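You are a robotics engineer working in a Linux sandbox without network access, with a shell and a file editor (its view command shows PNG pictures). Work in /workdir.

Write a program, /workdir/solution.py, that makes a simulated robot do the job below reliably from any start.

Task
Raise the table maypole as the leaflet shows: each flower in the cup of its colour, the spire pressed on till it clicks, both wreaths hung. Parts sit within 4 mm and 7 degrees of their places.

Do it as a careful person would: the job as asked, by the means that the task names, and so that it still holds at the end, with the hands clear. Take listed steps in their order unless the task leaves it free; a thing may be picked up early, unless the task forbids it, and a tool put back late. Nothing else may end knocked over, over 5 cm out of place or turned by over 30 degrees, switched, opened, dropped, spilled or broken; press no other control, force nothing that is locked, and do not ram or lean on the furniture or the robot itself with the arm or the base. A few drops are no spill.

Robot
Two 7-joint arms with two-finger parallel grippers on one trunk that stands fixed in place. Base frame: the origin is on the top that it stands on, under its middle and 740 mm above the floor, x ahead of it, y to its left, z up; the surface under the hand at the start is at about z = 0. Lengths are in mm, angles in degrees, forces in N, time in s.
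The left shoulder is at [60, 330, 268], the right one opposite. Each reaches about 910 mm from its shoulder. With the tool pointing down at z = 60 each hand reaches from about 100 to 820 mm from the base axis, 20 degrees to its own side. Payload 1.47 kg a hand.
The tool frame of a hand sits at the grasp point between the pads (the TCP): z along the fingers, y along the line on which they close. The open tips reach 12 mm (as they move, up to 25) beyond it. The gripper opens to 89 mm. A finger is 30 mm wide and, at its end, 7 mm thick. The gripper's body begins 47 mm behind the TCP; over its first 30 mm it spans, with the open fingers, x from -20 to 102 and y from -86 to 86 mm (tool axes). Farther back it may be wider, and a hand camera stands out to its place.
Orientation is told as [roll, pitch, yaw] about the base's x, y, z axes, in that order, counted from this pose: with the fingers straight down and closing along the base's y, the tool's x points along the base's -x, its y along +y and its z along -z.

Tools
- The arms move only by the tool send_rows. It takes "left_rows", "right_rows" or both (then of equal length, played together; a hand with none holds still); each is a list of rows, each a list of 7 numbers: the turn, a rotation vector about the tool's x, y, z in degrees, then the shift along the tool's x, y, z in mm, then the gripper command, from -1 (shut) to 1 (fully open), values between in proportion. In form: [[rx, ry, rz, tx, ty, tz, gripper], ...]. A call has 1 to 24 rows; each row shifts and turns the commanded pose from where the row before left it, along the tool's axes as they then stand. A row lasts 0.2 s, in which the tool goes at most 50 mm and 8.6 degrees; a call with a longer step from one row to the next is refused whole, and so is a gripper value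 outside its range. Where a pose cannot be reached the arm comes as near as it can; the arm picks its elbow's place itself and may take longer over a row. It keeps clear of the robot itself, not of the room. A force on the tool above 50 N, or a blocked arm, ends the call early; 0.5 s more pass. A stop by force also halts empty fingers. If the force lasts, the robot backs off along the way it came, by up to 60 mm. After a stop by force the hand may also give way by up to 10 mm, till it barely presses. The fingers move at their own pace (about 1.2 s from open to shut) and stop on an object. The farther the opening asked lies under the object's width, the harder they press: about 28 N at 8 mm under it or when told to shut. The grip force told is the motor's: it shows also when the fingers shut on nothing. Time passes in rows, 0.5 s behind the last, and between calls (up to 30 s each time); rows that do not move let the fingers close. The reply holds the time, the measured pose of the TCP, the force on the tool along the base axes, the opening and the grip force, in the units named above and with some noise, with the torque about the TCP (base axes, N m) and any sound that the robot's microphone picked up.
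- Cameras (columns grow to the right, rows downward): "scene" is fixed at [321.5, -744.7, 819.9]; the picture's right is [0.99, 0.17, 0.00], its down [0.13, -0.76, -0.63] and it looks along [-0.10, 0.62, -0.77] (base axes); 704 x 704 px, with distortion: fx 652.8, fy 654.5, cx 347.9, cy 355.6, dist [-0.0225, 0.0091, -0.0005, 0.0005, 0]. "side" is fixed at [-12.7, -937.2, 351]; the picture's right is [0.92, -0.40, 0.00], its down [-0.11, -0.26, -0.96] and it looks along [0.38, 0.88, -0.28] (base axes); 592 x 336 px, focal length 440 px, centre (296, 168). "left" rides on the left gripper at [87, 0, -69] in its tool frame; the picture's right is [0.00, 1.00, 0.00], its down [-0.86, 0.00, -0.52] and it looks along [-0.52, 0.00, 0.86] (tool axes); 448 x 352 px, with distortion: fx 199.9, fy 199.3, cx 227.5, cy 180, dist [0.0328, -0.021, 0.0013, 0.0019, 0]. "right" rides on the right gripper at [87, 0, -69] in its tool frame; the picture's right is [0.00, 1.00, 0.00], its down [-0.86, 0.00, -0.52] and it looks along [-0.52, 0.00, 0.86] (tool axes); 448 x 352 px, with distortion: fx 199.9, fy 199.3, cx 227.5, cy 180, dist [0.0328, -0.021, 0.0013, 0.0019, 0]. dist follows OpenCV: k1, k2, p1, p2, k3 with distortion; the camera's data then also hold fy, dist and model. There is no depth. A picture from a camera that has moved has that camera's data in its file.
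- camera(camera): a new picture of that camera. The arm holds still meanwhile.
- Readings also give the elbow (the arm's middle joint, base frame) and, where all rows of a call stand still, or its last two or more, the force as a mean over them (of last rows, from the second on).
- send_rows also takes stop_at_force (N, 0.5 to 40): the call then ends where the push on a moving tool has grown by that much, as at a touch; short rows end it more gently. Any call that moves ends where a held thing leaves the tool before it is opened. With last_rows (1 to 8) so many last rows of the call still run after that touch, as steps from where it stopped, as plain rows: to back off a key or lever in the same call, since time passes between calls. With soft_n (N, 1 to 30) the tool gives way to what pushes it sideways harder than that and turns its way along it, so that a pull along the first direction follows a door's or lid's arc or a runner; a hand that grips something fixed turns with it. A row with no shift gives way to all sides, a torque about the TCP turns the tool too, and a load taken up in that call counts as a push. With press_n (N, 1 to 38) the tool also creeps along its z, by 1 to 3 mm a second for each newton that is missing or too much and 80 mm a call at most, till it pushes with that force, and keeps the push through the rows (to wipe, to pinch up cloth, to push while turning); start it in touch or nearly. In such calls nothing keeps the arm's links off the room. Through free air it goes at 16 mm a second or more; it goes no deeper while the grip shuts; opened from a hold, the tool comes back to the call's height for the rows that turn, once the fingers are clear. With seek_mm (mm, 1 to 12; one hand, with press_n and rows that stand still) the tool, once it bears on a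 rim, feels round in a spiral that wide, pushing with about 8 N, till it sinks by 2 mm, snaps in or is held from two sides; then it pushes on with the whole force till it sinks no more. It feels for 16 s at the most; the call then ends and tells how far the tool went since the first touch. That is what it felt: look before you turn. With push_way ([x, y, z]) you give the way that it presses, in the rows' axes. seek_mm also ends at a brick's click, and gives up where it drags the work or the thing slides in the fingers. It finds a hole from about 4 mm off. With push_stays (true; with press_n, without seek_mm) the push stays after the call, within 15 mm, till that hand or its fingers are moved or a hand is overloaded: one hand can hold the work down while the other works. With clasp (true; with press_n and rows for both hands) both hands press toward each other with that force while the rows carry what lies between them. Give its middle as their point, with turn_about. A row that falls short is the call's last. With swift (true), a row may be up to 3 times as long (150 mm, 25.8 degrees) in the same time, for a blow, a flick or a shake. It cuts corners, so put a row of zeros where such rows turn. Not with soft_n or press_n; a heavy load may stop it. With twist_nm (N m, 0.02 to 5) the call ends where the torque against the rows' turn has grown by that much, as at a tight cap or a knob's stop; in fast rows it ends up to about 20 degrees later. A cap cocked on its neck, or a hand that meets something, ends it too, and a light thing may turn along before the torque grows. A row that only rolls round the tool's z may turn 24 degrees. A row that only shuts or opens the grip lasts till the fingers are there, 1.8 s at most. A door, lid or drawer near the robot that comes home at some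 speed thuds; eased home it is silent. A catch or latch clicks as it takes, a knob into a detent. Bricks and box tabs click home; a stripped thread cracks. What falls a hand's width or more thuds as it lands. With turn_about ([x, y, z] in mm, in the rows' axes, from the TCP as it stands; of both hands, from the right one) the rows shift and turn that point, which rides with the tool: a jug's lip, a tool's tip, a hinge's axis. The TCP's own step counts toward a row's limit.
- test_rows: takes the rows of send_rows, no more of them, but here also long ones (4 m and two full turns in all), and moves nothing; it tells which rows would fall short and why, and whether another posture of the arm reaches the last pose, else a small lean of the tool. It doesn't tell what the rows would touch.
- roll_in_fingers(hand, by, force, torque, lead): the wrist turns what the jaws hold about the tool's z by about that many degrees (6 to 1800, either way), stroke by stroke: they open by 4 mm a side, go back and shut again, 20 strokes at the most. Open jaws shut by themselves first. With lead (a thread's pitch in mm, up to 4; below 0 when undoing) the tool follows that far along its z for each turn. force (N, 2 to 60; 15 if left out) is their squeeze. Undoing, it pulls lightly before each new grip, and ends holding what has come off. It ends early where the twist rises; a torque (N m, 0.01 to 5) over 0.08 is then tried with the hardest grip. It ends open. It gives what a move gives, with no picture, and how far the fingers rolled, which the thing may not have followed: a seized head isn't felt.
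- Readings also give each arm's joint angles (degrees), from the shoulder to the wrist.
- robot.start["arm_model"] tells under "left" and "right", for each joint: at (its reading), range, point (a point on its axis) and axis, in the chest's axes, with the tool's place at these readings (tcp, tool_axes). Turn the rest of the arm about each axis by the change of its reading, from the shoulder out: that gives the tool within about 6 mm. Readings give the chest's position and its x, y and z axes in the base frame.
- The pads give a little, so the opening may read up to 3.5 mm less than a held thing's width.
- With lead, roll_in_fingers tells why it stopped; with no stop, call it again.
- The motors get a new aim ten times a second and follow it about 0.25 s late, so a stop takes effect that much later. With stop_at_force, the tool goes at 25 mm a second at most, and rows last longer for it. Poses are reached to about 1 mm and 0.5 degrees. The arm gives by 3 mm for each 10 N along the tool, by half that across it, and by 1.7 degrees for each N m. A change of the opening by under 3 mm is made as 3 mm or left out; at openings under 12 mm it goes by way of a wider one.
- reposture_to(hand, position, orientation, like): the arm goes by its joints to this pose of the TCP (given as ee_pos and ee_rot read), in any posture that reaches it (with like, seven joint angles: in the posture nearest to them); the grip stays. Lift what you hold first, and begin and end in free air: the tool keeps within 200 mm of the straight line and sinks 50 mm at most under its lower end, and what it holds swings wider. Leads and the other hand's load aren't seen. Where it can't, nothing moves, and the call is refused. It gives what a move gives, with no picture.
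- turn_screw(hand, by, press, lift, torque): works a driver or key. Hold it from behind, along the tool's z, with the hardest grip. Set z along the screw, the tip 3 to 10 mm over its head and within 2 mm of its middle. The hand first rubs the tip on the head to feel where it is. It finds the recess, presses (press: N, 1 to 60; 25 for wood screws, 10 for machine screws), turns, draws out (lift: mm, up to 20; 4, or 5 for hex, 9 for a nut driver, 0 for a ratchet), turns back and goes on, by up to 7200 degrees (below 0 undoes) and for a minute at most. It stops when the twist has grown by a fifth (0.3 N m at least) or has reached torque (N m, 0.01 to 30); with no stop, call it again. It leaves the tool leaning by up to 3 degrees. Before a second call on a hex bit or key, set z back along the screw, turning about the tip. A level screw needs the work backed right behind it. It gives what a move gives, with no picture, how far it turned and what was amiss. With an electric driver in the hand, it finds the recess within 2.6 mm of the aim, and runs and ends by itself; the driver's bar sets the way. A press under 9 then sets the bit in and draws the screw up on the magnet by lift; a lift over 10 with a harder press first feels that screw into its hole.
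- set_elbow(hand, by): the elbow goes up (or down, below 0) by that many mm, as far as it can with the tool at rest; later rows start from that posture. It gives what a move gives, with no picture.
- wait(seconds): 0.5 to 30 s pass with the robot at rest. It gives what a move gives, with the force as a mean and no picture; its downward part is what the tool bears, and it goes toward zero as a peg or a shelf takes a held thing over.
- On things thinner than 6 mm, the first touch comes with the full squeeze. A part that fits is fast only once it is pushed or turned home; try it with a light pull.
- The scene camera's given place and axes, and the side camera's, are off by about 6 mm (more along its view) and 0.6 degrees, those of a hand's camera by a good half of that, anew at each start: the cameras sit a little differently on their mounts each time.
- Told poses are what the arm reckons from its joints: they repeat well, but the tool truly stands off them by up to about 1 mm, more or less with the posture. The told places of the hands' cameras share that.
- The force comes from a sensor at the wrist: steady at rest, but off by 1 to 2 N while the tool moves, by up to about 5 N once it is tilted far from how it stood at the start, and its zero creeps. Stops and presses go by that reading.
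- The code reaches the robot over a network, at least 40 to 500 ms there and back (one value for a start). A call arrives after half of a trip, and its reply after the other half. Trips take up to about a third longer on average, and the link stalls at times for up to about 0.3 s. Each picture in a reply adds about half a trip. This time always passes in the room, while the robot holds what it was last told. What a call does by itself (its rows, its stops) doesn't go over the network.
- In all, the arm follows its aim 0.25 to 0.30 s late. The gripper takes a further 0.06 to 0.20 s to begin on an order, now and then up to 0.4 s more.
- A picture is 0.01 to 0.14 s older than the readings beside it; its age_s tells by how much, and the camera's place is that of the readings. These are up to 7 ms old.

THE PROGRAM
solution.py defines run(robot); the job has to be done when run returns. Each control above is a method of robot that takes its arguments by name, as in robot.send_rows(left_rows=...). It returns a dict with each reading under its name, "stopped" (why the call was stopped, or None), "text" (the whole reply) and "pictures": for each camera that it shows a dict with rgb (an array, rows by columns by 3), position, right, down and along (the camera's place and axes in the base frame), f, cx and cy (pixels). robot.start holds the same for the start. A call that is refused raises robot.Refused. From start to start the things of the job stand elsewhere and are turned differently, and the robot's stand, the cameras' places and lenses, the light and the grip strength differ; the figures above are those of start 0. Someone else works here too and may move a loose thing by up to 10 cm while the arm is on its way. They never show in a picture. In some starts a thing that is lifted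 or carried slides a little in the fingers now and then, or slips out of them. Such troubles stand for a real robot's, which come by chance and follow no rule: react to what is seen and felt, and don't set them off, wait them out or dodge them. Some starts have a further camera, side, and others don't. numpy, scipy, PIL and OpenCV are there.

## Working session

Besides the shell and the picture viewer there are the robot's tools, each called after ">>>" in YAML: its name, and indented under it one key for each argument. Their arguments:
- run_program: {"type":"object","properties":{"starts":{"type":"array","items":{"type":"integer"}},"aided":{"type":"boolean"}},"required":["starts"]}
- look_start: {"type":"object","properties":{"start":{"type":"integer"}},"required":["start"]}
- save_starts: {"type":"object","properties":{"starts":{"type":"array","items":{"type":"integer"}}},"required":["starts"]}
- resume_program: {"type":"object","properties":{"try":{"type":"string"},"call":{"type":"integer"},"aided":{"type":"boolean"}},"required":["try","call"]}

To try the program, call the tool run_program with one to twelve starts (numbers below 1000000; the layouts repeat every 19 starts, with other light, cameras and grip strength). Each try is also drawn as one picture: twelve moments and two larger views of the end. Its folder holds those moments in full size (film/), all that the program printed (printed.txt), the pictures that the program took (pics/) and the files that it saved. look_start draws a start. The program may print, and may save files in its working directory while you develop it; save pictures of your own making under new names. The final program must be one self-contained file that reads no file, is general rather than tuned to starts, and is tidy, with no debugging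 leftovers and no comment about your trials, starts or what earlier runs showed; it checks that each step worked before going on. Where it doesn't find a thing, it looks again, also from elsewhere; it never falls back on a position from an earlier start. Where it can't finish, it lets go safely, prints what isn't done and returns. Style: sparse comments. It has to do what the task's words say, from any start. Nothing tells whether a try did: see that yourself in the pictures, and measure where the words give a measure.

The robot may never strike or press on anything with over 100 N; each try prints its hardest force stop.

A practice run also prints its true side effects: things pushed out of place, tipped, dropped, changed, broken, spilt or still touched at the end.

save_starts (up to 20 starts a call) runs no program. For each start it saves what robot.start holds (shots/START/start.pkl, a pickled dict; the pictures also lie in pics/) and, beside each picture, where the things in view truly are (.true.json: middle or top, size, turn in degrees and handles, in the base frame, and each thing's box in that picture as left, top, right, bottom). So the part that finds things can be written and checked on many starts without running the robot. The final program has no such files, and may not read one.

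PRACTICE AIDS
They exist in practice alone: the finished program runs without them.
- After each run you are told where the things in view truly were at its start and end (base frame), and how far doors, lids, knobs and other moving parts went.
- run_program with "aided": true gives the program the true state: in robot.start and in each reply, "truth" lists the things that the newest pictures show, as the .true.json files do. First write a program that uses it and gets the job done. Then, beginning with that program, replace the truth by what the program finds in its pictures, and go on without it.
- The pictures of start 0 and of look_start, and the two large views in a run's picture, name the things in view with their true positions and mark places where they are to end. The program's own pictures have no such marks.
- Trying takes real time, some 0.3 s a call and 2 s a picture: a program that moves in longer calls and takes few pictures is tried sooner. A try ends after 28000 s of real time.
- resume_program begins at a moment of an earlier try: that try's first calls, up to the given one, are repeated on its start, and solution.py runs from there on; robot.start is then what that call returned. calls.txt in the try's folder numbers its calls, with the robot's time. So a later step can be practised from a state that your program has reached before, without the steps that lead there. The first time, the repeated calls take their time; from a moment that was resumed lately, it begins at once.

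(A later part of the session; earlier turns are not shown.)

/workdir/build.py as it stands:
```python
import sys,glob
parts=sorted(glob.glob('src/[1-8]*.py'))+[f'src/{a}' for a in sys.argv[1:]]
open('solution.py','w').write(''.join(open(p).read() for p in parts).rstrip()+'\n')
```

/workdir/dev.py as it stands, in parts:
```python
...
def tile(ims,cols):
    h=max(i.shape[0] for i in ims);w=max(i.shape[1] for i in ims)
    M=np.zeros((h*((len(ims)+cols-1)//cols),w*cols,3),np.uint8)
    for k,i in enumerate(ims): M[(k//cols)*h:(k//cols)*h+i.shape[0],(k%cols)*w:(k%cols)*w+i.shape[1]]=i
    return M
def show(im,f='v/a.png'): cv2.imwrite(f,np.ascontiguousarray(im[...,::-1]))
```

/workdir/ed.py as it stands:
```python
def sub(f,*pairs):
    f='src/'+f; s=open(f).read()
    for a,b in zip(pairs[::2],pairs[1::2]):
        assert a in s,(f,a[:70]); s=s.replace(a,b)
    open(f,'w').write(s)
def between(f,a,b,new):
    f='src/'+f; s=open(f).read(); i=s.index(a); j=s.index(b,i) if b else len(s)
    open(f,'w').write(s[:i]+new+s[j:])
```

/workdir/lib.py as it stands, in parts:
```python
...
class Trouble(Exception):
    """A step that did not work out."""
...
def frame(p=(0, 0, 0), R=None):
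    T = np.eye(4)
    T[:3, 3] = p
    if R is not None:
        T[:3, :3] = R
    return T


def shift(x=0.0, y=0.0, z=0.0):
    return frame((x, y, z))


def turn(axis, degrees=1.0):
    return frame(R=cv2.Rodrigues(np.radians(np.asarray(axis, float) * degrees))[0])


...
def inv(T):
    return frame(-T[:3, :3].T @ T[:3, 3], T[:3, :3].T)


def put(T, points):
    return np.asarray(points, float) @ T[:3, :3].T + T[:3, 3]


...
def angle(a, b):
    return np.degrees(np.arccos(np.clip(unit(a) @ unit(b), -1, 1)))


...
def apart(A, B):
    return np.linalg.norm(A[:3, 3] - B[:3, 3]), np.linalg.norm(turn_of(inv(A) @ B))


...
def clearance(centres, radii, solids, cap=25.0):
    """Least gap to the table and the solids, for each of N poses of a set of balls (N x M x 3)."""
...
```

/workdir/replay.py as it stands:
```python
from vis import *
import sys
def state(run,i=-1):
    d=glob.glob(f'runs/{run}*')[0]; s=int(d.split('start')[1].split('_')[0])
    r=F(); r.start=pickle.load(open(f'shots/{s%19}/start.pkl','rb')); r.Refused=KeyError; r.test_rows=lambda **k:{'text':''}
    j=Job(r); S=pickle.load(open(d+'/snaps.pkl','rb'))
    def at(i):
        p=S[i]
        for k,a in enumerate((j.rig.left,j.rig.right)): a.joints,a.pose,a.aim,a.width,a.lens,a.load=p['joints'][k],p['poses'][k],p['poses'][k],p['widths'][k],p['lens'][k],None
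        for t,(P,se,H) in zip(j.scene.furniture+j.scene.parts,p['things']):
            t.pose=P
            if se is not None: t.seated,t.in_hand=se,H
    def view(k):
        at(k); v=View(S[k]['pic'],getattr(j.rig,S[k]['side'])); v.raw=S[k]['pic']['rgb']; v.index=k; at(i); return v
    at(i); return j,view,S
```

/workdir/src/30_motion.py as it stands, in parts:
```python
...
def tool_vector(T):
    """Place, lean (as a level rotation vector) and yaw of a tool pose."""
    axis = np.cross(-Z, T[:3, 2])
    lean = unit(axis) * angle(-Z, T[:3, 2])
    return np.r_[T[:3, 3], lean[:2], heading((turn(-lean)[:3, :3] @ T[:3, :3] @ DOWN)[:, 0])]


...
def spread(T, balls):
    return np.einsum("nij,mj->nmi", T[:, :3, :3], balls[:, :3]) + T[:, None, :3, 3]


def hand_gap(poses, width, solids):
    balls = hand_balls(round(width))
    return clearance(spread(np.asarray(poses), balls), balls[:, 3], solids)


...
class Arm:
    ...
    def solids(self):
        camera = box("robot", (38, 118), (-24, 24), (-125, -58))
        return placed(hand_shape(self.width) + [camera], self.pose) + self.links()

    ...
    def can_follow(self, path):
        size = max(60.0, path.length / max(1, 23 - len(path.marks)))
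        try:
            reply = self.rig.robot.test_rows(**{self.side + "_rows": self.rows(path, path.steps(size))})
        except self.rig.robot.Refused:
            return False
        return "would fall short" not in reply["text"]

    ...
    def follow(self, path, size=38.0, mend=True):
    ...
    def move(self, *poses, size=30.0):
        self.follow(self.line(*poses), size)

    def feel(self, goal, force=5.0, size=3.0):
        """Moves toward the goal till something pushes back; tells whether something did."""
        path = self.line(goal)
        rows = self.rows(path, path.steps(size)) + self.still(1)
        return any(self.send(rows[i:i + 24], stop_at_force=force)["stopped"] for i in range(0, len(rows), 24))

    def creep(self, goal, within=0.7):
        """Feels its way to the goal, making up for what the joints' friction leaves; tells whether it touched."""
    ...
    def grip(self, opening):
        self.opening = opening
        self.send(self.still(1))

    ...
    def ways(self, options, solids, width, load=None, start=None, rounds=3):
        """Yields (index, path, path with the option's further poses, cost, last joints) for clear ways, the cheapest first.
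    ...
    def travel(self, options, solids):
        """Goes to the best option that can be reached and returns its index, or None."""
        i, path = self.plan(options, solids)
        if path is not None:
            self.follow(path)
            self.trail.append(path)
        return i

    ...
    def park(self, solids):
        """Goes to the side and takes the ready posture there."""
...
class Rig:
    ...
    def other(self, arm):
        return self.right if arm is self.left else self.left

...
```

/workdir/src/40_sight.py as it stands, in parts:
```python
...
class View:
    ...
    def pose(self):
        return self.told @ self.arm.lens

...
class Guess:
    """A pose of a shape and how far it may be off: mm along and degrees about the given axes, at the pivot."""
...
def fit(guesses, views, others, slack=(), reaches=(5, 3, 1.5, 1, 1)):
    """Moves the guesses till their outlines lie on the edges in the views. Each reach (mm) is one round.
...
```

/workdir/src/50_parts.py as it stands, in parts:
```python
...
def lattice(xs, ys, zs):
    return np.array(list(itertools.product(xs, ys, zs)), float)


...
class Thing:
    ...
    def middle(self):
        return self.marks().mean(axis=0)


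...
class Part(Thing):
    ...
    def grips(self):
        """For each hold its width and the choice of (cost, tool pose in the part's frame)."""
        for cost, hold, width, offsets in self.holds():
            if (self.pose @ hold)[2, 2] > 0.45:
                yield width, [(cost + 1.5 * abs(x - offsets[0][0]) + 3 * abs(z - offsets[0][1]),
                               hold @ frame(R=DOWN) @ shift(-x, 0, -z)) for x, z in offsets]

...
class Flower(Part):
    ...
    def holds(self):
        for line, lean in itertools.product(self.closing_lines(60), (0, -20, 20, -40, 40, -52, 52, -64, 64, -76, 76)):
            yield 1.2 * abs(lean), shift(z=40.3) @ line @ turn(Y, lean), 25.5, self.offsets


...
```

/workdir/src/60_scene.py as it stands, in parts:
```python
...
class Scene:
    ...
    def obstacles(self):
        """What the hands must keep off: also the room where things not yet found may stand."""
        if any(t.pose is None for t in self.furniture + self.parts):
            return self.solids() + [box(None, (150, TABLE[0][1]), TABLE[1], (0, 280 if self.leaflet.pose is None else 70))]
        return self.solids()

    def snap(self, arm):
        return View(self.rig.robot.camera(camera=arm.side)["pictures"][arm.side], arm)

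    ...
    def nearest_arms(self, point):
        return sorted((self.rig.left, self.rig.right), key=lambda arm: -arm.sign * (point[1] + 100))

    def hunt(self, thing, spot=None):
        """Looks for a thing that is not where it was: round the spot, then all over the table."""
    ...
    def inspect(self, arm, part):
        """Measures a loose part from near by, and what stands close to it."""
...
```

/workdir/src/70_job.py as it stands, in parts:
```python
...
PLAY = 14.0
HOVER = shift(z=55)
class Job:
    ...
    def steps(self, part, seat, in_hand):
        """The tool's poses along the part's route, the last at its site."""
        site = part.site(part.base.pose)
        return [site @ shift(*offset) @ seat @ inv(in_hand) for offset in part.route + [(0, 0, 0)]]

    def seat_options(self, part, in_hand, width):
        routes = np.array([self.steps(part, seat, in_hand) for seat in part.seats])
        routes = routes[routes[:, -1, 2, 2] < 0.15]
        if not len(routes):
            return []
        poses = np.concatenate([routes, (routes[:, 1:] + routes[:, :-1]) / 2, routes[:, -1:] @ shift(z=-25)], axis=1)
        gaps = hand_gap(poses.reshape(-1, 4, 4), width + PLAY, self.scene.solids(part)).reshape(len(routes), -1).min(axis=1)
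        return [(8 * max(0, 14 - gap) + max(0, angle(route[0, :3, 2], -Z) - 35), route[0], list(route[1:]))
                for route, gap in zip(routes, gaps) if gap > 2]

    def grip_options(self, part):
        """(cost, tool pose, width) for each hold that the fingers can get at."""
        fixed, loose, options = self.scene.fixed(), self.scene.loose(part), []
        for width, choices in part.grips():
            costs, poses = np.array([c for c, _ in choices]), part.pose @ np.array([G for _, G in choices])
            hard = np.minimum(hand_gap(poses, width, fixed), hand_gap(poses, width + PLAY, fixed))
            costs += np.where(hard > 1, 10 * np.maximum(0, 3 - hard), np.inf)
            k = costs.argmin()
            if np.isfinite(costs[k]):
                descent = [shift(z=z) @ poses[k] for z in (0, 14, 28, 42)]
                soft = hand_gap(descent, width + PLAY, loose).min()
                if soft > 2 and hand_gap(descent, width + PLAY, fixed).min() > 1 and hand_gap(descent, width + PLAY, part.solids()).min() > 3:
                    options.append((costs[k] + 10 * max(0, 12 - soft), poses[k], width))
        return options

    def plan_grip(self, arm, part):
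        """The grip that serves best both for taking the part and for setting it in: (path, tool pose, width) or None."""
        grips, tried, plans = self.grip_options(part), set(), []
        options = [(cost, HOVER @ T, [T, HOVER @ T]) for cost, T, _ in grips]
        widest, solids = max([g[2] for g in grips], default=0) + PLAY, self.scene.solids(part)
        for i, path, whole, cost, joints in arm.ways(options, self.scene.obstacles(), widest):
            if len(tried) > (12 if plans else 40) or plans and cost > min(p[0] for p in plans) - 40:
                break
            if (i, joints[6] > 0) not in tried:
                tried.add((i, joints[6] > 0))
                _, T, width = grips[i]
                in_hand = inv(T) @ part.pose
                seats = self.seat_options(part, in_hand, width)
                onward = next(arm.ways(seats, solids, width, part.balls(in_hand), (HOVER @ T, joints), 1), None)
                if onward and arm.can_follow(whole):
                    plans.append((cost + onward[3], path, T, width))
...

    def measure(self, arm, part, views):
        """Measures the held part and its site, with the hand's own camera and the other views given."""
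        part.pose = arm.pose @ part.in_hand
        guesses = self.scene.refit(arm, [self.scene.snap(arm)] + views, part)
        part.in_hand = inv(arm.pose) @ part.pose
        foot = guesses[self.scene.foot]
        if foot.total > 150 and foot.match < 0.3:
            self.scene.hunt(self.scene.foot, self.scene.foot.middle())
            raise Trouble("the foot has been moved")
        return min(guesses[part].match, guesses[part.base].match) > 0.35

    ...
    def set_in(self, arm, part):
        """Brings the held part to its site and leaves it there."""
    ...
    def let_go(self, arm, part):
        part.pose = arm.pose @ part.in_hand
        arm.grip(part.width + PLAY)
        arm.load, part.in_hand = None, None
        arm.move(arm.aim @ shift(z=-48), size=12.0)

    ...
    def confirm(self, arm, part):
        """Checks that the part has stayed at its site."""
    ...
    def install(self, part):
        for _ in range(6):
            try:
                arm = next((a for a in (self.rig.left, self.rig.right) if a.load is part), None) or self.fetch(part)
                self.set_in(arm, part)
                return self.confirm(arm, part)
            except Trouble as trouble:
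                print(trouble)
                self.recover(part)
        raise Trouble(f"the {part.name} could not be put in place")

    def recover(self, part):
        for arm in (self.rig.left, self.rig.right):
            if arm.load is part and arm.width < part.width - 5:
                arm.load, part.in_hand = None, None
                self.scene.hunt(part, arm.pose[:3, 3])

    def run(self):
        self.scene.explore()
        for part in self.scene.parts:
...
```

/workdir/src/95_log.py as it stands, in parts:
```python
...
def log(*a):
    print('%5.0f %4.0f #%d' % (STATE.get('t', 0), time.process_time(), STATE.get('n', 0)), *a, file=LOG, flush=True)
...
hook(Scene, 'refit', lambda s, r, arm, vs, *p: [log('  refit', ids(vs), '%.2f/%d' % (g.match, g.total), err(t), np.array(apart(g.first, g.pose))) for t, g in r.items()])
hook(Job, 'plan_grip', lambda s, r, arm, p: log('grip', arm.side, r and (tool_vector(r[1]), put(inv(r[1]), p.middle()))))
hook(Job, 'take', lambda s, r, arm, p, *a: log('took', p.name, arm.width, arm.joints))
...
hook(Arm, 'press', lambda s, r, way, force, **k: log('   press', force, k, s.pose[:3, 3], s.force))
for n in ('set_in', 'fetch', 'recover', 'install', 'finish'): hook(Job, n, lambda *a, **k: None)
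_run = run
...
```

```bash
cd /workdir && cut -c1-170 runs/016_start7/log.txt | awk 'NR>14' | grep -v "refit.*foot" | grep -E "creep|push|DONE|orange|grip|TROU|heard|stopped" | cut -c1-6,12- | head -70
```

```text
   71 #70 find orange flower True [16, 17, 18, 19] 0.37 0.63 orange flower@[440. 276.  32.] err[-0.3  1.2  0.3] tilt 1.8/0 yaw -146/95.0
  106 #82 grip left (array([479.1, 167.5,  61.1,   0. ,   0.3,  81.7]), array([ 0. ,  0. , 22.6]))
  117 #88    creep False [0.1 0.1 0.1]
  128 #97    creep False [-0.  -0.1 -0.3]
  130 #98   push True [ 413.  -105.4   73.2   -0.    -0.    26.9] [-0.  -0.7  0.1] [-0.1  0.2  0.3]
  134 #102 DONE white flower [0.1 0.1 0.2] [-0.5 -0.2  0.2]
  142 #115 grip left (array([322. , 186.7,  61.1,  -0.1,   0.1,  86.2]), array([ 0. ,  0. , 22.6]))
  154 #121    creep False [ 0.1 -0.2 -0.6]
  165 #130    creep False [ 0.3 -0.   0.5]
  167 #131   push True [419.7 -55.6  72.6   0.   -0.1  86.8] [0.5 0.1 0.2] [-0.2 -0.2  0.1]
  171 #135 DONE blue flower [-0.5  0.1 -0. ] [ 0.2  0.5 -0.4]
  179 #149 grip left (array([382.3, 200.9,  60.8,   0.1,   0.5,  77.2]), array([ 0. ,  0. , 22.6]))
  191 #155    creep False [ 0.1 -0.1 -0.1]
  206 #167    creep False [ 0.2  0.5 -1. ]
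  208 #168   push True [385.5 -20.   73.2   0.1  -0.  146.8] [ 0.4  0.3 -0.6] [-0.5  0.2  0.1]
  211 #172 DONE yellow flower [-0.3  0.8 -0.3] [ 2.1  0.6 -0.6]
  225 #185 grip left (array([ 220.6,  228.3,   51.6,   -2.6,   20.3, -173.4]), array([ 3.8, -0. , 21.9]))
  240 #191    creep False [ 0.2 -0.   0. ]
  253 #202    creep False [0.1 0.1 0.6]
  254 #203   push False [ 338.8  -22.    72.4   -9.    17.9 -153.3] [ 0.2 -0.2 12.1] [-0.4  0.3 -0.6]
  276 #221    creep False [-0.4  0.3 -0. ]
  278 #222   push True [ 338.6  -22.2   72.2   -8.5   17.1 -153.5] [-0.1  0.3  0.3] [-0.4  0.1 -0.2]
  282 #227 DONE red flower [-1.2  0.3 -0.7] [-0.3  0.2 -0.7]
  293 #240 grip left (array([ 405.5,  140.1,   61.2,   -0.6,    0. , -104.5]), array([ 0. ,  0. , 22.6]))
  306 #247    creep False [ 0.4 -0.2  0.6]
  319 #259    creep False [-0.8  0.3 -0.2]
  322 #260   push True [ 307.7  -65.7   74.1   -0.     0.  -153.2] [-0.2 -0.3 -0.4] [-0.5  0.  -0.2]
  325 #264 DONE purple flower [-0.3 -0.4 -0.8] [-0.6 -0.1 -0.3]
  334 #274 find orange flower True [59, 60, 61] 0.63 0.89 orange flower@[473. 291.  19.] err[0.1 0.8 1. ] tilt 75.1/76 yaw 50/109.0
  340 #283 find orange flower True [62, 63, 64] 0.66 0.88 orange flower@[473. 291.  18.] err[0.2 0.7 0. ] tilt 75.9/76 yaw 45/109.0
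  340 #283 grip left None
  349 #287 grip left None
  360 #296 find orange flower True [65, 66, 67] 0.63 0.77 orange flower@[472. 291.  18.] err[-1.4  1.2 -0.1] tilt 75.4/76 yaw 46/109.0
  360 #296 grip right None
  374 #300 grip right None
  374 #300 TROUBLE in fetch no way to take the orange flower
  380 #309 find orange flower True [68, 69, 70] 0.63 0.87 orange flower@[474. 291.  18.] err[ 0.8  0.9 -0. ] tilt 75.5/76 yaw 47/109.0
  380 #309 grip left None
  384 #311 grip left None
  394 #320 find orange flower True [71, 72, 73] 0.64 0.79 orange flower@[472. 291.  18.] err[-1.3  1.2 -0.3] tilt 76.6/76 yaw 56/109.0
  394 #320 grip right None
  402 #323 grip right None
  402 #323 TROUBLE in fetch no way to take the orange flower
  408 #332 find orange flower True [74, 75, 76] 0.60 0.80 orange flower@[474. 290.  18.] err[0.6 0.5 0.1] tilt 75.7/76 yaw 48/109.0
  408 #332 grip left None
  412 #334 grip left None
  422 #343 find orange flower True [77, 78, 79] 0.58 0.71 orange flower@[471. 291.  17.] err[-1.6  1.1 -0.7] tilt 75.1/76 yaw 46/109.0
  422 #343 grip right None
  436 #347 grip right None
  436 #347 TROUBLE in fetch no way to take the orange flower
  443 #356 find orange flower True [80, 81, 82] 0.65 0.90 orange flower@[474. 291.  18.] err[ 0.7  0.8 -0. ] tilt 76.0/76 yaw 48/109.0
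  443 #356 grip left None
  446 #358 grip left None
  458 #367 find orange flower True [83, 84, 85] 0.73 0.90 orange flower@[471. 291.  18.] err[-1.8  1.  -0.2] tilt 75.9/76 yaw 45/109.0
  458 #367 grip right None
  464 #369 grip right None
  464 #369 TROUBLE in fetch no way to take the orange flower
  470 #378 find orange flower True [86, 87, 88] 0.62 0.83 orange flower@[474. 291.  18.] err[ 0.7  0.8 -0.4] tilt 75.4/76 yaw 46/109.0
  470 #378 grip left None
  473 #380 grip left None
  483 #389 find orange flower True [89, 90, 91] 0.71 0.89 orange flower@[471. 291.  18.] err[-1.6  1.1 -0.4] tilt 75.9/76 yaw 44/109.0
  483 #389 grip right None
  497 #393 grip right None
  497 #393 TROUBLE in fetch no way to take the orange flower
  503 #402 find orange flower True [92, 93, 94] 0.67 0.91 orange flower@[474. 291.  18.] err[ 0.7  1.  -0. ] tilt 75.7/76 yaw 50/109.0
  503 #402 grip left None
  509 #405 grip left None
  520 #414 find orange flower True [95, 96, 97] 0.65 0.81 orange flower@[471. 291.  17.] err[-1.8  0.9 -0.7] tilt 76.1/76 yaw 55/109.0
  520 #414 grip right None
  533 #418 grip right None
```

View /workdir/runs/016_start7/film.png

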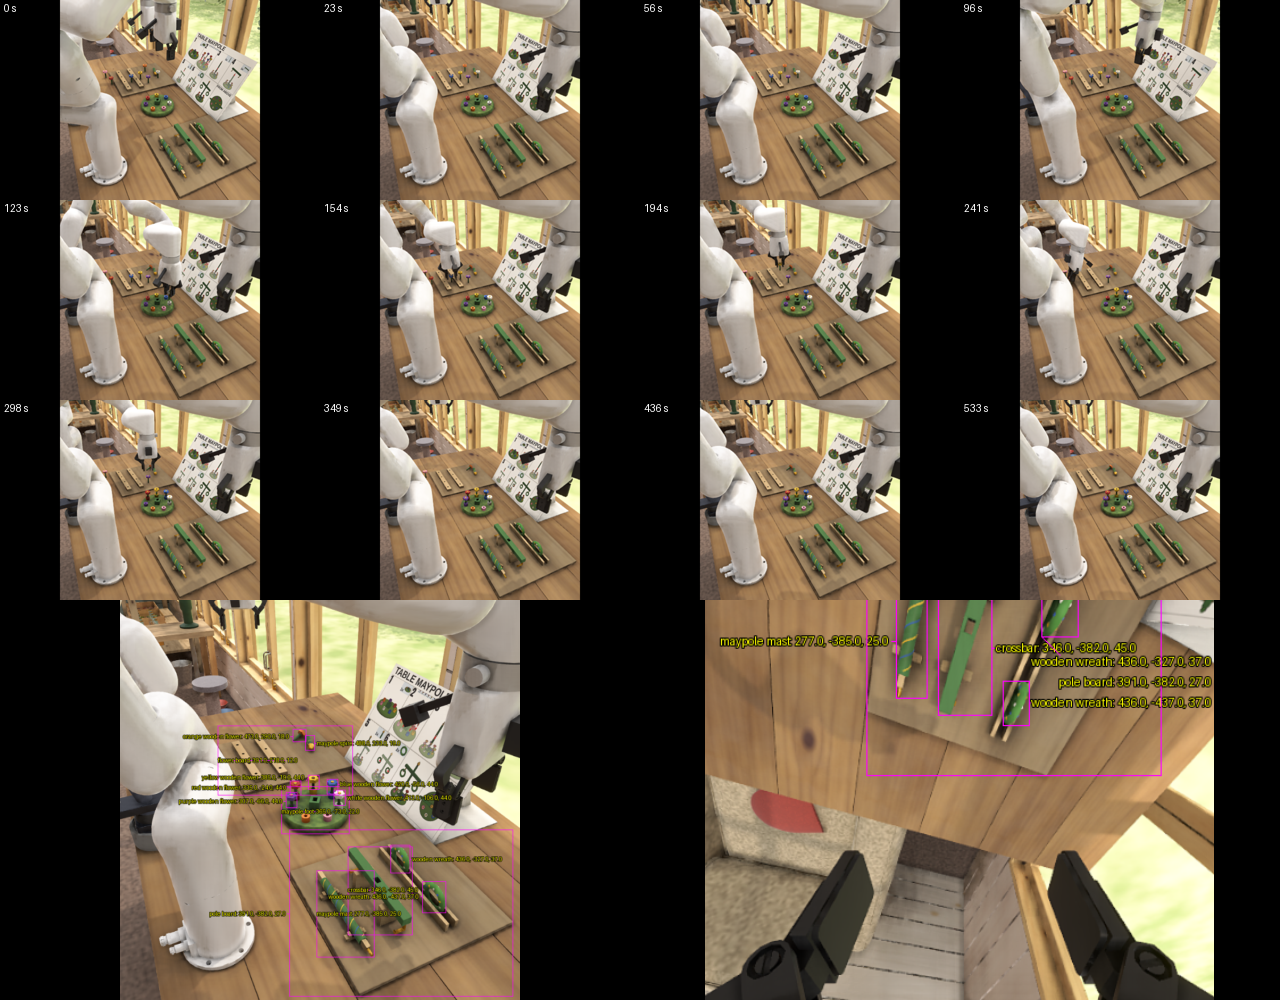

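```bash
cd /workdir && python - <<'E'
from replay import *
j,view,S=state('016',64); L,R=j.rig.left,j.rig.right
last=None
for i,p in enumerate(S[:62]):
    t=[(t['centre'],t['tilt']) for t in p['truth'] if 'orange' in t['name']]
    if t and t!=last: print(i,p['side'],t,tool_vector(p['poses'][0])); last=t
    elif t: seen=i; 
    if 20<i<32: print('  ',i,bool(t),tool_vector(p['poses'][0]))
o=j.scene.flowers[5]; print(o.pose, j.scene.spire.pose)
fixed, loose = j.scene.fixed(), j.scene.loose(o)
for width,ch in o.grips():
    poses=o.pose@np.array([G for _,G in ch]); hard=np.minimum(hand_gap(poses,width,fixed),hand_gap(poses,width+14,fixed))
    print(tool_vector(poses[0]),hard.max().round(1),hand_gap(poses,width+14,loose).max().round(1),hand_gap(poses,width+14,o.solids()).max().round(1))
for c,T,w in j.grip_options(o): print(c,tool_vector(T),len(j.seat_options(o,inv(T)@o.pose,w)))
show(tile([view(k).raw for k in (62,63,64)],3))
E
```

```text
0 right [([440.0, 275.0, 32.0], 0)] [379.8  499.7  319.8   -0.09   0.03  70.  ]
20 left [([477.0, 292.0, 21.0], 71)] [461.   281.3  123.4   -0.27  -0.07  60.2 ]
21 left [([473.0, 290.0, 18.0], 76)] [583.2  206.1  123.2   -0.22   0.01  60.2 ]
   21 True [583.2  206.1  123.2   -0.22   0.01  60.2 ]
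   22 True [484.7  157.   121.9   13.3   -4.12  60.56]
   23 True [479.3  168.   117.2    0.21   0.07  81.8 ]
   24 True [ 412.1  -104.    101.4     0.13   -0.04   27.3 ]
   25 True [ 413.   -106.1    73.3     0.13   -0.04   26.8 ]
   26 True [ 413.2  -106.    121.4     0.05   -0.09   26.8 ]
   27 True [380.6  136.1  105.2    9.05   1.97  32.54]
   28 True [338.4  272.8  122.6   -0.14   0.04  29.9 ]
   29 True [430.7  261.2   79.8   -8.82  25.36  65.15]
   30 True [322.   186.9  115.8    0.11   0.19  86.3 ]
   31 True [420.1  -55.7  100.4   -0.01  -0.1   86.8 ]
[[  0.18  -0.46   0.87 453.09]
 [  0.21   0.88   0.42 281.05]
 [ -0.96   0.11   0.26  13.03]
 [  0.     0.     0.     1.  ]] [[ -0.46   0.84  -0.3  498.13]
 [  0.04  -0.31  -0.95 272.26]
 [ -0.89  -0.45   0.11  15.86]
 [  0.     0.     0.     1.  ]]
[ 496.54  302.3    29.99  -24.2    49.48 -153.93] -11.7 -11.7 -11.7
[ 494.01  301.06   32.81  -15.41   31.51 -153.93] 8.0 1.1 7.1
[ 492.12  300.14   33.98  -10.14   20.73 -153.93] 8.7 0.4 7.1
[ 490.05  299.13   34.69   -4.87    9.95 -153.93] 9.6 -0.5 7.2
[ 487.9   298.08   34.9     0.4    -0.83 -153.93] 10.5 -1.2 7.2
[496.54 302.3   29.99 -24.2   49.48  26.07] 7.5 1.4 7.1
[494.01 301.06  32.81 -15.41  31.51  26.07] 8.0 1.1 7.1
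[492.12 300.14  33.98 -10.14  20.73  26.07] 8.7 0.4 7.1
[490.05 299.13  34.69  -4.87   9.95  26.07] 9.6 -0.5 7.2
[487.9  298.08  34.9    0.4   -0.83  26.07] 10.5 -1.2 7.2
```

```bash
cd /workdir && python - <<'E'
from ed import *
between('70_job.py','    def seat_options(','    def measure(','''    def seat_options(self, part, in_hand, width):
        routes = np.array([self.steps(part, seat, in_hand) for seat in part.seats])
        routes = routes[routes[:, -1, 2, 2] < 0.15]
        if not len(routes):
            return []
        poses = np.concatenate([routes, (routes[:, 1:] + routes[:, :-1]) / 2, routes[:, -1:] @ shift(z=-25)], axis=1)
        gaps = hand_gap(poses.reshape(-1, 4, 4), width + PLAY, self.scene.solids(part)).reshape(len(routes), -1).min(axis=1)
        return [(8 * max(0, 14 - gap) + max(0, angle(route[0, :3, 2], -Z) - 35), route[0], list(route[1:]))
                for route, gap in zip(routes, gaps) if gap > 2]

    def aside_options(self, part, in_hand, width):
        """Ways to lay the held part on a free stretch of the table, as it lay before."""
        solids, balls = self.scene.solids(part), part.balls(np.eye(4))
        lie = frame(R=part.home[:3, :3])
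        lie[:3, 3] = -put(lie, balls[:, :3]).mean(axis=0)
        lie[2, 3] -= put(lie, balls[:, :3])[:, 2].min()
        poses = np.array([frame(spot) @ turn(Z, yaw) @ lie for spot in lattice(range(160, 480, 40), range(-520, 521, 40), [0])
                          for yaw in range(0, 360, 45)])
        room = clearance(spread(poses, balls) * (1, 1, 0) + (0, 0, 100), 0, [s.at(shift(z=100 - s.T[2, 3])) for s in solids], 45)
        costs = 3 * (45 - room) + 0.1 * np.linalg.norm(poses[:, :2, 3] - part.home[:2, 3], axis=1) + self.rig.dice.uniform(0, 40, len(poses))
        best = [i for i in np.argsort(costs)[:40] if room[i] > 12]
        tools = poses[best] @ inv(in_hand)
        return [(costs[i], HOVER @ T, [T]) for i, T in zip(best, tools) if hand_gap([shift(z=3) @ T], width + PLAY, solids)[0] > 2]

    def grip_options(self, part):
        """(cost, tool pose, width, opening) for each hold that the fingers can get at."""
        fixed, loose, options = self.scene.fixed(), self.scene.loose(part), []
        for width, choices in part.grips():
            poses, found = part.pose @ np.array([G for _, G in choices]), []
            descent = np.concatenate([shift(z=z) @ poses for z in (0, 14, 28, 42)])
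            for play in (PLAY, 7.0):
                hard, soft, own = (hand_gap(descent, width + play, solids).reshape(4, -1).min(axis=0) for solids in (fixed, loose, part.solids()))
                hard = np.minimum(hard, hand_gap(poses, width, fixed))
                costs = [c for c, _ in choices] + 10 * np.maximum(0, 3 - hard) + np.maximum(0, 12 - soft) ** 2 + 4 * (PLAY - play)
                found += [(costs[k], poses[k], width, width + play) for k in np.flatnonzero((hard > 0.8) & (soft > -1.5) & (own > 1.5))]
            options += sorted(found, key=lambda option: option[0])[:1]
        return options

    def plan_grip(self, arm, part, onward):
        """The grip that serves best both for taking the part and for where it goes: (path, tool pose, width, opening) or None."""
        grips, tried, plans = self.grip_options(part), set(), []
        options = [(cost, HOVER @ T, [T, HOVER @ T]) for cost, T, *_ in grips]
        widest, solids = max([grip[3] for grip in grips], default=0), self.scene.solids(part)
        for i, path, whole, cost, joints in arm.ways(options, self.scene.obstacles(), widest):
            if len(tried) > (12 if plans else 40) or plans and cost > min(p[0] for p in plans) - 40:
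                break
            if (i, joints[6] > 0) not in tried:
                tried.add((i, joints[6] > 0))
                _, T, width, _ = grips[i]
                in_hand = inv(T) @ part.pose
                way = next(arm.ways(onward(part, in_hand, width), solids, width, part.balls(in_hand), (HOVER @ T, joints), 1), None)
                if way and arm.can_follow(whole):
                    plans.append((cost + way[3], path, *grips[i][1:]))
        return min(plans, key=lambda p: p[0])[1:] if plans else None

    def fetch(self, part, onward):
        """Takes the part up and returns the arm that holds it, or None if neither can."""
        for arm in self.scene.nearest_arms(part.middle()):
            if not self.scene.inspect(arm, part):
                continue
            part.home = part.pose
            plan = self.plan_grip(arm, part, onward)
            if plan is None:
                self.scene.park(arm)
                plan = self.plan_grip(arm, part, onward)
            if plan:
                self.take(arm, part, *plan)
                return arm
        return None

    def take(self, arm, part, path, grasp, width, opening):
        in_hand = inv(grasp) @ part.pose
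        arm.grip(opening)
        arm.follow(path)
        arm.trail.append(path)
        guess = Guess(part.shape, part.pose, (0.8, 0.8, 0.3, 0.3, 0.3, 1))
        fit([guess], [self.scene.snap(arm)], self.scene.solids(part), reaches=(3, 1.5, 1))
        if guess.match < 0.35:
            raise Trouble(f"the {part.name} is not under the hand")
        part.pose, grasp = guess.pose, guess.pose @ inv(in_hand)
        if arm.creep(grasp) and apart(arm.pose, grasp)[0] > 3:
            arm.move(HOVER @ grasp)
            raise Trouble(f"the fingers met something on the way to the {part.name}")
        arm.grip(0)
        if not -4 < arm.width - width < 3:
            arm.grip(opening)
            arm.move(HOVER @ grasp)
            raise Trouble(f"the fingers missed the {part.name}")
        in_hand[[0, 2], 3] = (inv(arm.pose) @ part.pose)[[0, 2], 3]
        arm.load, part.in_hand, part.width = part, in_hand, width
        arm.move(HOVER @ grasp, size=12.0)

    def lay_aside(self, arm, part):
        self.scene.park(self.rig.other(arm))
        options = self.aside_options(part, part.in_hand, part.width)
        options.append((200, HOVER @ part.home @ inv(part.in_hand), [part.home @ inv(part.in_hand)]))
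        i = arm.travel(options, self.scene.obstacles())
        if i is None:
            raise Trouble(f"no place to lay the {part.name} down")
        arm.feel(shift(z=-10) @ options[i][2][0], 4)
        self.let_go(arm, part)

''')
sub('70_job.py','''                arm = next((a for a in (self.rig.left, self.rig.right) if a.load is part), None) or self.fetch(part)
                self.set_in(arm, part)
                return self.confirm(arm, part)
''','''                arm = self.fetch(part, self.seat_options)
                if arm:
                    self.set_in(arm, part)
                    return self.confirm(arm, part)
                arm = self.fetch(part, self.aside_options)
                if arm:
                    self.lay_aside(arm, part)
''','''                self.scene.hunt(part, arm.pose[:3, 3])
''','''                self.scene.hunt(part, arm.pose[:3, 3])
            elif arm.load is part:
                self.lay_aside(arm, part)
''')
sub('50_parts.py','''            yield 1.2 * abs(lean), shift(z=40.3) @ line @ turn(Y, lean), 25.5, self.offsets
''','''            yield 1.2 * abs(lean), shift(z=40.5) @ line @ turn(Y, lean), 25.5, self.offsets
            if abs(lean) > 70:
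                yield 300, shift(z=15) @ line @ turn(Y, lean), 6.2, [(0, 19), (0, 21)]
''')
sub('95_log.py',"lambda s, r, arm, p: log('grip'","lambda s, r, arm, p, *a: log('grip'","'finish'):","'finish', 'lay_aside'):")
E
python build.py 95_log.py && python - <<'E'
from replay import *
j,view,S=state('016',64); L,R=j.rig.left,j.rig.right
o=j.scene.flowers[5]; o.home=o.pose; t=time.time()
for c,T,w,op in j.grip_options(o): print(c,tool_vector(T),w,op,len(j.seat_options(o,inv(T)@o.pose,w)))
print(time.time()-t)
for f in (j.seat_options,j.aside_options):
    t=time.time(); p=j.plan_grip(L,o,f); print(p and (tool_vector(p[1]),p[2:]),time.time()-t)
print([(round(c),tool_vector(T)[[0,1,2,5]]) for c,T,_ in j.aside_options(o,inv(p[1])@o.pose,25)][:6])
E
```

```text
197.49700541230686 [ 499.08  303.54   40.64  -15.41   31.51 -153.93] 25.5 32.5 6
219.90269033629545 [ 495.64  301.86   42.77  -10.14   20.73 -153.93] 25.5 32.5 4
242.8027725017035 [ 491.87  300.01   44.06   -4.87    9.95 -153.93] 25.5 32.5 4
247.9987577418937 [ 496.12  302.1    37.6     0.4    -0.83 -153.93] 25.5 32.5 2
342.75501085745873 [ 465.81  287.27   37.89    0.4    -0.83 -153.93] 6.2 13.2 0
165.08595404427768 [499.08 303.54  42.86 -24.2   49.48  26.07] 25.5 32.5 6
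197.49700541230692 [499.08 303.54  40.64 -15.41  31.51  26.07] 25.5 32.5 5
219.9026903362954 [495.64 301.86  42.77 -10.14  20.73  26.07] 25.5 32.5 4
242.80277250170334 [491.87 300.01  44.06  -4.87   9.95  26.07] 25.5 32.5 0
247.99875774189377 [496.12 302.1   37.6    0.4   -0.83  26.07] 25.5 32.5 0
342.75501085745873 [465.81 287.27  37.89   0.4   -0.83  26.07] 6.2 13.2 0
0.3150644302368164
(array([ 499.08,  303.54,   40.64,  -15.41,   31.51, -153.93]), (25.5, 32.5)) 0.8934600353240967
(array([ 499.08,  303.54,   40.64,  -15.41,   31.51, -153.93]), (25.5, 32.5)) 0.8362925052642822
[(17, array([346.42, 404.68,  85.48, -18.93])), (18, array([355.32, 386.42,  85.48,  71.07])), (20, array([446.3 , 427.09,  85.48, 116.07])), (20, array([426.42, 484.68,  85.48, -18.93])), (20, array([387.09, 433.7 ,  85.48,  26.07])), (21, array([387.09, 393.7 ,  85.48,  26.07]))]
```

>>> run_program:
  starts: [7]
  aided: true

```text
start 7: the program crashed; ended at 867 s after 711 calls; force stops 0; side effects: none; picture: runs/017_start7/film.png
truly, at the start (base frame, mm): maypole foot middle [365.0, -73.0, 22.0], turned 57.0 degrees; white wooden flower middle [479.0, 168.0, 32.0], turned -128.0 degrees; blue wooden flower middle [322.0, 187.0, 32.0], turned 116.0 degrees; yellow wooden flower middle [382.0, 201.0, 32.0], turned -133.0 degrees; red wooden flower middle [216.0, 228.0, 23.0], turned -143.0 degrees; purple wooden flower middle [406.0, 140.0, 32.0], turned 165.0 degrees; orange wooden flower middle [440.0, 275.0, 32.0], turned 95.0 degrees; pink wooden flower middle [203.0, 317.0, 23.0], turned -98.0 degrees; maypole mast middle [277.0, -385.0, 25.0], turned 180.0 degrees; crossbar middle [346.0, -382.0, 45.0], turned -90.0 degrees; wooden wreath middle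 [436.0, -327.0, 37.0], turned -90.0 degrees; wooden wreath middle [436.0, -437.0, 37.0], turned -90.0 degrees; maypole spire middle [488.0, 233.0, 19.0], turned 74.0 degrees; flower board middle [391.0, 218.0, 12.0], turned -90.0 degrees; maypole leaflet middle [648.0, -82.0, 133.0], turned -90.0 degrees; pole board middle [391.0, -382.0, 27.0], turned -90.0 degrees
truly, at the end (base frame, mm): maypole foot middle [362.0, -80.0, 22.0], turned -110.0 degrees; white wooden flower middle [307.0, -59.0, 44.0], turned 21.0 degrees; blue wooden flower middle [313.0, -111.0, 44.0], turned -49.0 degrees; yellow wooden flower middle [356.0, -138.0, 44.0], turned 126.0 degrees; red wooden flower middle [402.0, -123.0, 44.0], turned -47.0 degrees; purple wooden flower middle [420.0, -76.0, 44.0], turned 13.0 degrees; orange wooden flower middle [393.0, -31.0, 44.0], turned -47.0 degrees; pink wooden flower middle [344.0, -24.0, 44.0], turned 74.0 degrees; maypole mast middle [367.0, -82.0, 124.0], turned 70.0 degrees; crossbar middle [370.0, -83.0, 186.0], turned 66.0 degrees; wooden wreath middle [436.0, -327.0, 37.0], turned -90.0 degrees; wooden wreath middle [436.0, -437.0, 37.0], turned -90.0 degrees; maypole spire middle [488.0, 233.0, 19.0], turned 74.0 degrees; flower board middle [391.0, 218.0, 12.0], turned -90.0 degrees
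truly, parts that move: right fifth garden window turns from 0 (shut) to 70 (open) degrees: 0 at the start, 0 to 0 on the way, 0 at the end; left sixth garden window turns from 0 (shut) to 70 (open) degrees: 0 at the start, 0 to 0 on the way, 0 at the end
the crossbar did not stay
the crossbar was not found
Traceback (most recent call last):
  File "solution.py", line 1660, in run
    try: _run(Tap(robot))
         ~~~~^^^^^^^^^^^^
  File "solution.py", line 1596, in run
    job.run()
    ~~~~~~~^^
  File "solution.py", line 1589, in run
    self.install(part)
    ~~~~~~~~~~~~^^^^^^
  File "solution.py", line 1617, in g
    try: r = f(self, *a, **k)
             ~^^^^^^^^^^^^^^^
  File "solution.py", line 1566, in install
    arm = self.fetch(part, self.seat_options)
  File "solution.py", line 1617, in g
    try: r = f(self, *a, **k)
             ~^^^^^^^^^^^^^^^
  File "solution.py", line 1416, in fetch
    for arm in self.scene.nearest_arms(part.middle()):
                                       ~~~~~~~~~~~^^
  File "solution.py", line 979, in middle
    return self.marks().mean(axis=0)
           ~~~~~~~~~~^^
  File "solution.py", line 976, in marks
    return put(self.pose, np.vstack([points for _, weight, points in self.probes if weight > 0]))
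  File "solution.py", line 49, in put
    return np.asarray(points, float) @ T[:3, :3].T + T[:3, 3]
                                       ~^^^^^^^^
TypeError: 'NoneType' object is not subscriptable
```

```bash
cd /workdir && wc -l src/[1-8]*.py | tail -1; cut -c1-170 runs/017_start7/log.txt | awk 'NR>14' | grep -E "push|DONE|TROU|heard|stopped|find foot" | cut -c1-6,12- | head -20; echo; awk '/DONE mast/{f=1} f' runs/017_start7/log.txt | cut -c1-6,12-170 | head -75
```

```text
 1598 total
  134 #101   push True [ 413.2 -105.3   73.1   -0.    -0.    26.9] [0.1 0.1 0.2] [-0.1  0.2  0.3]
  138 #105 DONE white flower [ 0.3 -0.2  0.3] [-0.2 -0.2 -0.5]
  175 #137   push True [419.4 -55.4  73.3   0.   -0.1  86.7] [ 0.2 -0.3  0.4] [ 0.5 -0.5  0. ]
  178 #141 DONE blue flower [-0.8  0.4 -0.3] [ 0.   0.8 -0.2]
  214 #173   push False [384.6 -19.3  73.4   0.1  -0.  146.7] [ 0.8 -0.2 12. ] [-0.5  0.  -0.5]
  239 #192   push True [384.3 -19.2  73.3  -0.   -1.3 146.4] [-0.1 -0.2 -0.1] [-0.3 -0.4 -0.4]
  242 #197 DONE yellow flower [ 0.2  1.2 -0. ] [ 1.4 -0.4 -1.1]
  294 #239   push False [ 332.1  -25.1   73.2    8.9  -17.9 -153.5] [ 0.5  0.2 12.9] [-0.8 -0.1  0. ]
  319 #258   push False [ 332.   -25.5   72.5    9.7  -16.6 -154.1] [-0.2 -0.7 12.5] [-0.7 -0.3 -0.5]
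  344 #277   push True [ 331.8  -25.4   72.1    9.3  -16.1 -154.7] [ 0.5 -0.4  0.5] [-0.4 -0.2 -0.3]
  347 #282 DONE red flower [0.8 0.1 0.9] [-0.3 -1.3 -0.3]
  387 #318   push True [307.5 -65.4  73.6  -0.    0.  -93.3] [-0.5 -0.3 -0.3] [-0.8 -0.4  0. ]
  391 #322 DONE purple flower [-0.6 -0.7 -0.1] [-0.8  0.1 -0.3]
  426 #360   push False [ 322.8 -113.4   73.5   -0.     0.1  -93.3] [-0.2 -0.1 12.2] [-0.4  0.  -0.8]
  452 #379   push False [ 323.  -113.6   73.4   -0.4    0.6  -93. ] [ 0.5 -0.4 11.7] [-0.4 -0.1 -0.9]
  473 #395   push False [ 323.1 -113.4   73.2   -0.8    0.5  -92.5] [-0.  -0.3 12. ] [-0.2 -0.4 -0.7]
  496 #414   push True [ 323.1 -113.2   73.2   -1.1    0.3  -92.8] [ 0.1  0.6 -0.1] [-0.5 -0.8  0. ]
  500 #419 DONE orange flower [-1.2 -0.4 -0.9] [-0.5  1.5 -0.1]
  552 #463   push True [ 375.9 -127.9   70.8  -18.1   35.7 -153.1] [-0.1  0.   0.5] [ 0.7 -0.5  0.3]
  556 #467 DONE pink flower [-0.8  0.2  0.5] [1.  0.9 0. ]

  616 #518 DONE mast [ 3.1 -0.3 -0.5] [-2.4 -0.7 -0.4]
  624 #521    reposture left
  634 #531 find crossbar True [101, 102, 103] 0.63 0.84 crossbar@[ 346. -381.   44.] err[-0.4  0.6 -0.6] tilt 1.5/0 yaw -90/-90.0
  634 #537 grip right (array([ 346.8, -429.2,   81.1,   -0.3,    1.5,  -89.6]), array([48. ,  2.7, 26.1]))
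  647 #543    creep False [0.2 0.1 0.4]
  650 #545 took crossbar 18.0 [ -28.4  -24.5   10.1  156.2    4.5   49.3 -112.7]
  659 #554   refit [107, 105, 106] 0.81/541 foot@[364. -73.  22.] err[-1.3  0.4 -0.1] tilt 0.0/0 yaw 57/57.0 [1.6 0.2]
  659 #554   refit [107, 105, 106] 0.56/308 mast@[360. -70. 122.] err[-1.2  1.1 -1.8] tilt 2.8/3 yaw -125/-123.0 [1.2 0.4]
  659 #554   refit [107, 105, 106] 0.86/568 crossbar@[357. -69. 225.] err[-0.4  1.3 -0.2] tilt 3.0/3 yaw -123/-123.0 [0.2 0.7]
  659 #554   miss True [ 0.4  1.7 38.6] [0.  0.6 1.4]
  667 #560    creep False [ 0.1  0.1 -0.4]
  670 #561   push True [ 328.4 -107.   223.1   -1.3   -1.9 -124.8] [ 0.   0.9 -0.6] [-0.1 -0.1  0.6]
  670 #563   refit [109, 108] 0.82/271 foot@[364. -73.  22.] err[-1.2  0.4 -0.1] tilt 0.0/0 yaw 57/57.0 [0. 0.]
  670 #563   refit [109, 108] 0.69/145 mast@[360. -70. 123.] err[-1.3  1.2 -0.8] tilt 3.3/3 yaw -124/-123.0 [1.9 0.6]
  670 #563   refit [109, 108] 0.79/331 crossbar@[357. -67. 187.] err[-1.1  1.1 -0.1] tilt 3.2/3 yaw -124/-125.0 [1.3 0.7]
  670 #563   miss True [ 0.3 -0.4 -0.2] [-0.3  2.   0.1]
  741 #580   refit [110, 111] 0.06/291 foot@[364. -73.  22.] err[ 1.8  7.4 -0.1] tilt 0.0/0 yaw 57/-110.0 [0.7 0.4]
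  741 #580   refit [110, 111] 0.32/195 mast@[363. -75. 123.] err[-4.3  7.  -1.2] tilt 0.8/3 yaw -114/70.0 [3.7 3.2]
  741 #580   refit [110, 111] 0.75/333 crossbar@[370. -83. 186.] err[-0.5 -0.3 -0. ] tilt 2.7/3 yaw 67/66.0 [1.5 1.9]
  752 #590   refit [112, 113, 114] 0.06/676 foot@[364. -73.  22.] err[ 1.8  7.4 -0.1] tilt 0.0/0 yaw 57/-110.0 [3.9 0.7]
  752 #590   refit [112, 113, 114] 0.30/296 mast@[363. -74. 123.] err[-4.3  7.8 -1.2] tilt 1.0/3 yaw -114/70.0 [5.3 2. ]
  752 #590   refit [112, 113, 114] 0.81/838 crossbar@[369. -82. 186.] err[-0.8  0.6  0.1] tilt 3.1/3 yaw 67/66.0 [0.1 0.6]
  752 #590 TROUBLE in confirm the crossbar did not stay
  765 #602 find crossbar False [115, 116, 117] 0.05 0.15 crossbar@[369. -82. 186.] err[-0.8  0.6  0.1] tilt 3.1/3 yaw 67/66.0
  772 #611 find crossbar False [118, 119, 120] 0.04 0.13 False
  785 #626 find crossbar False [122, 123, 124, 125] 0.02 0.08 False
  800 #643 find crossbar False [127, 128, 129, 130] 0.03 0.12 False
  815 #660 find crossbar False [132, 133, 134, 135] 0.02 0.10 False
  830 #677 find crossbar False [137, 138, 139, 140] 0.01 0.03 False
  850 #694 find crossbar False [142, 143, 144, 145] 0.01 0.03 False
  867 #711 find crossbar False [147, 148, 149, 150] 0.02 0.08 False
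  867 #711 TROUBLE in fetch the crossbar was not found
  867 #711 Traceback (most recent call last):
  Fileution.py", line 1660, in run
    trun(Tap(robot))
      ~~^^^^^^^^^^^^
  Fileution.py", line 1596, in run
    jo()
    ~~^^
  Fileution.py", line 1589, in run
    sestall(part)
    ~~~~~~~^^^^^^
  Fileution.py", line 1617, in g
    tr= f(self, *a, **k)
        ~^^^^^^^^^^^^^^^
  Fileution.py", line 1566, in install
    arelf.fetch(part, self.seat_options)
  Fileution.py", line 1617, in g
    tr= f(self, *a, **k)
        ~^^^^^^^^^^^^^^^
  Fileution.py", line 1416, in fetch
    fo in self.scene.nearest_arms(part.middle()):
                                  ~~~~~~~~~~~^^
  Fileution.py", line 979, in middle
    reself.marks().mean(axis=0)
      ~~~~~~~~~~^^
  Fileution.py", line 976, in marks
    reput(self.pose, np.vstack([points for _, weight, points in self.probes if weight > 0]))
  Fileution.py", line 49, in put
    renp.asarray(points, float) @ T[:3, :3].T + T[:3, 3]
                                  ~^^^^^^^^
TypeEr'NoneType' object is not subscriptable
```

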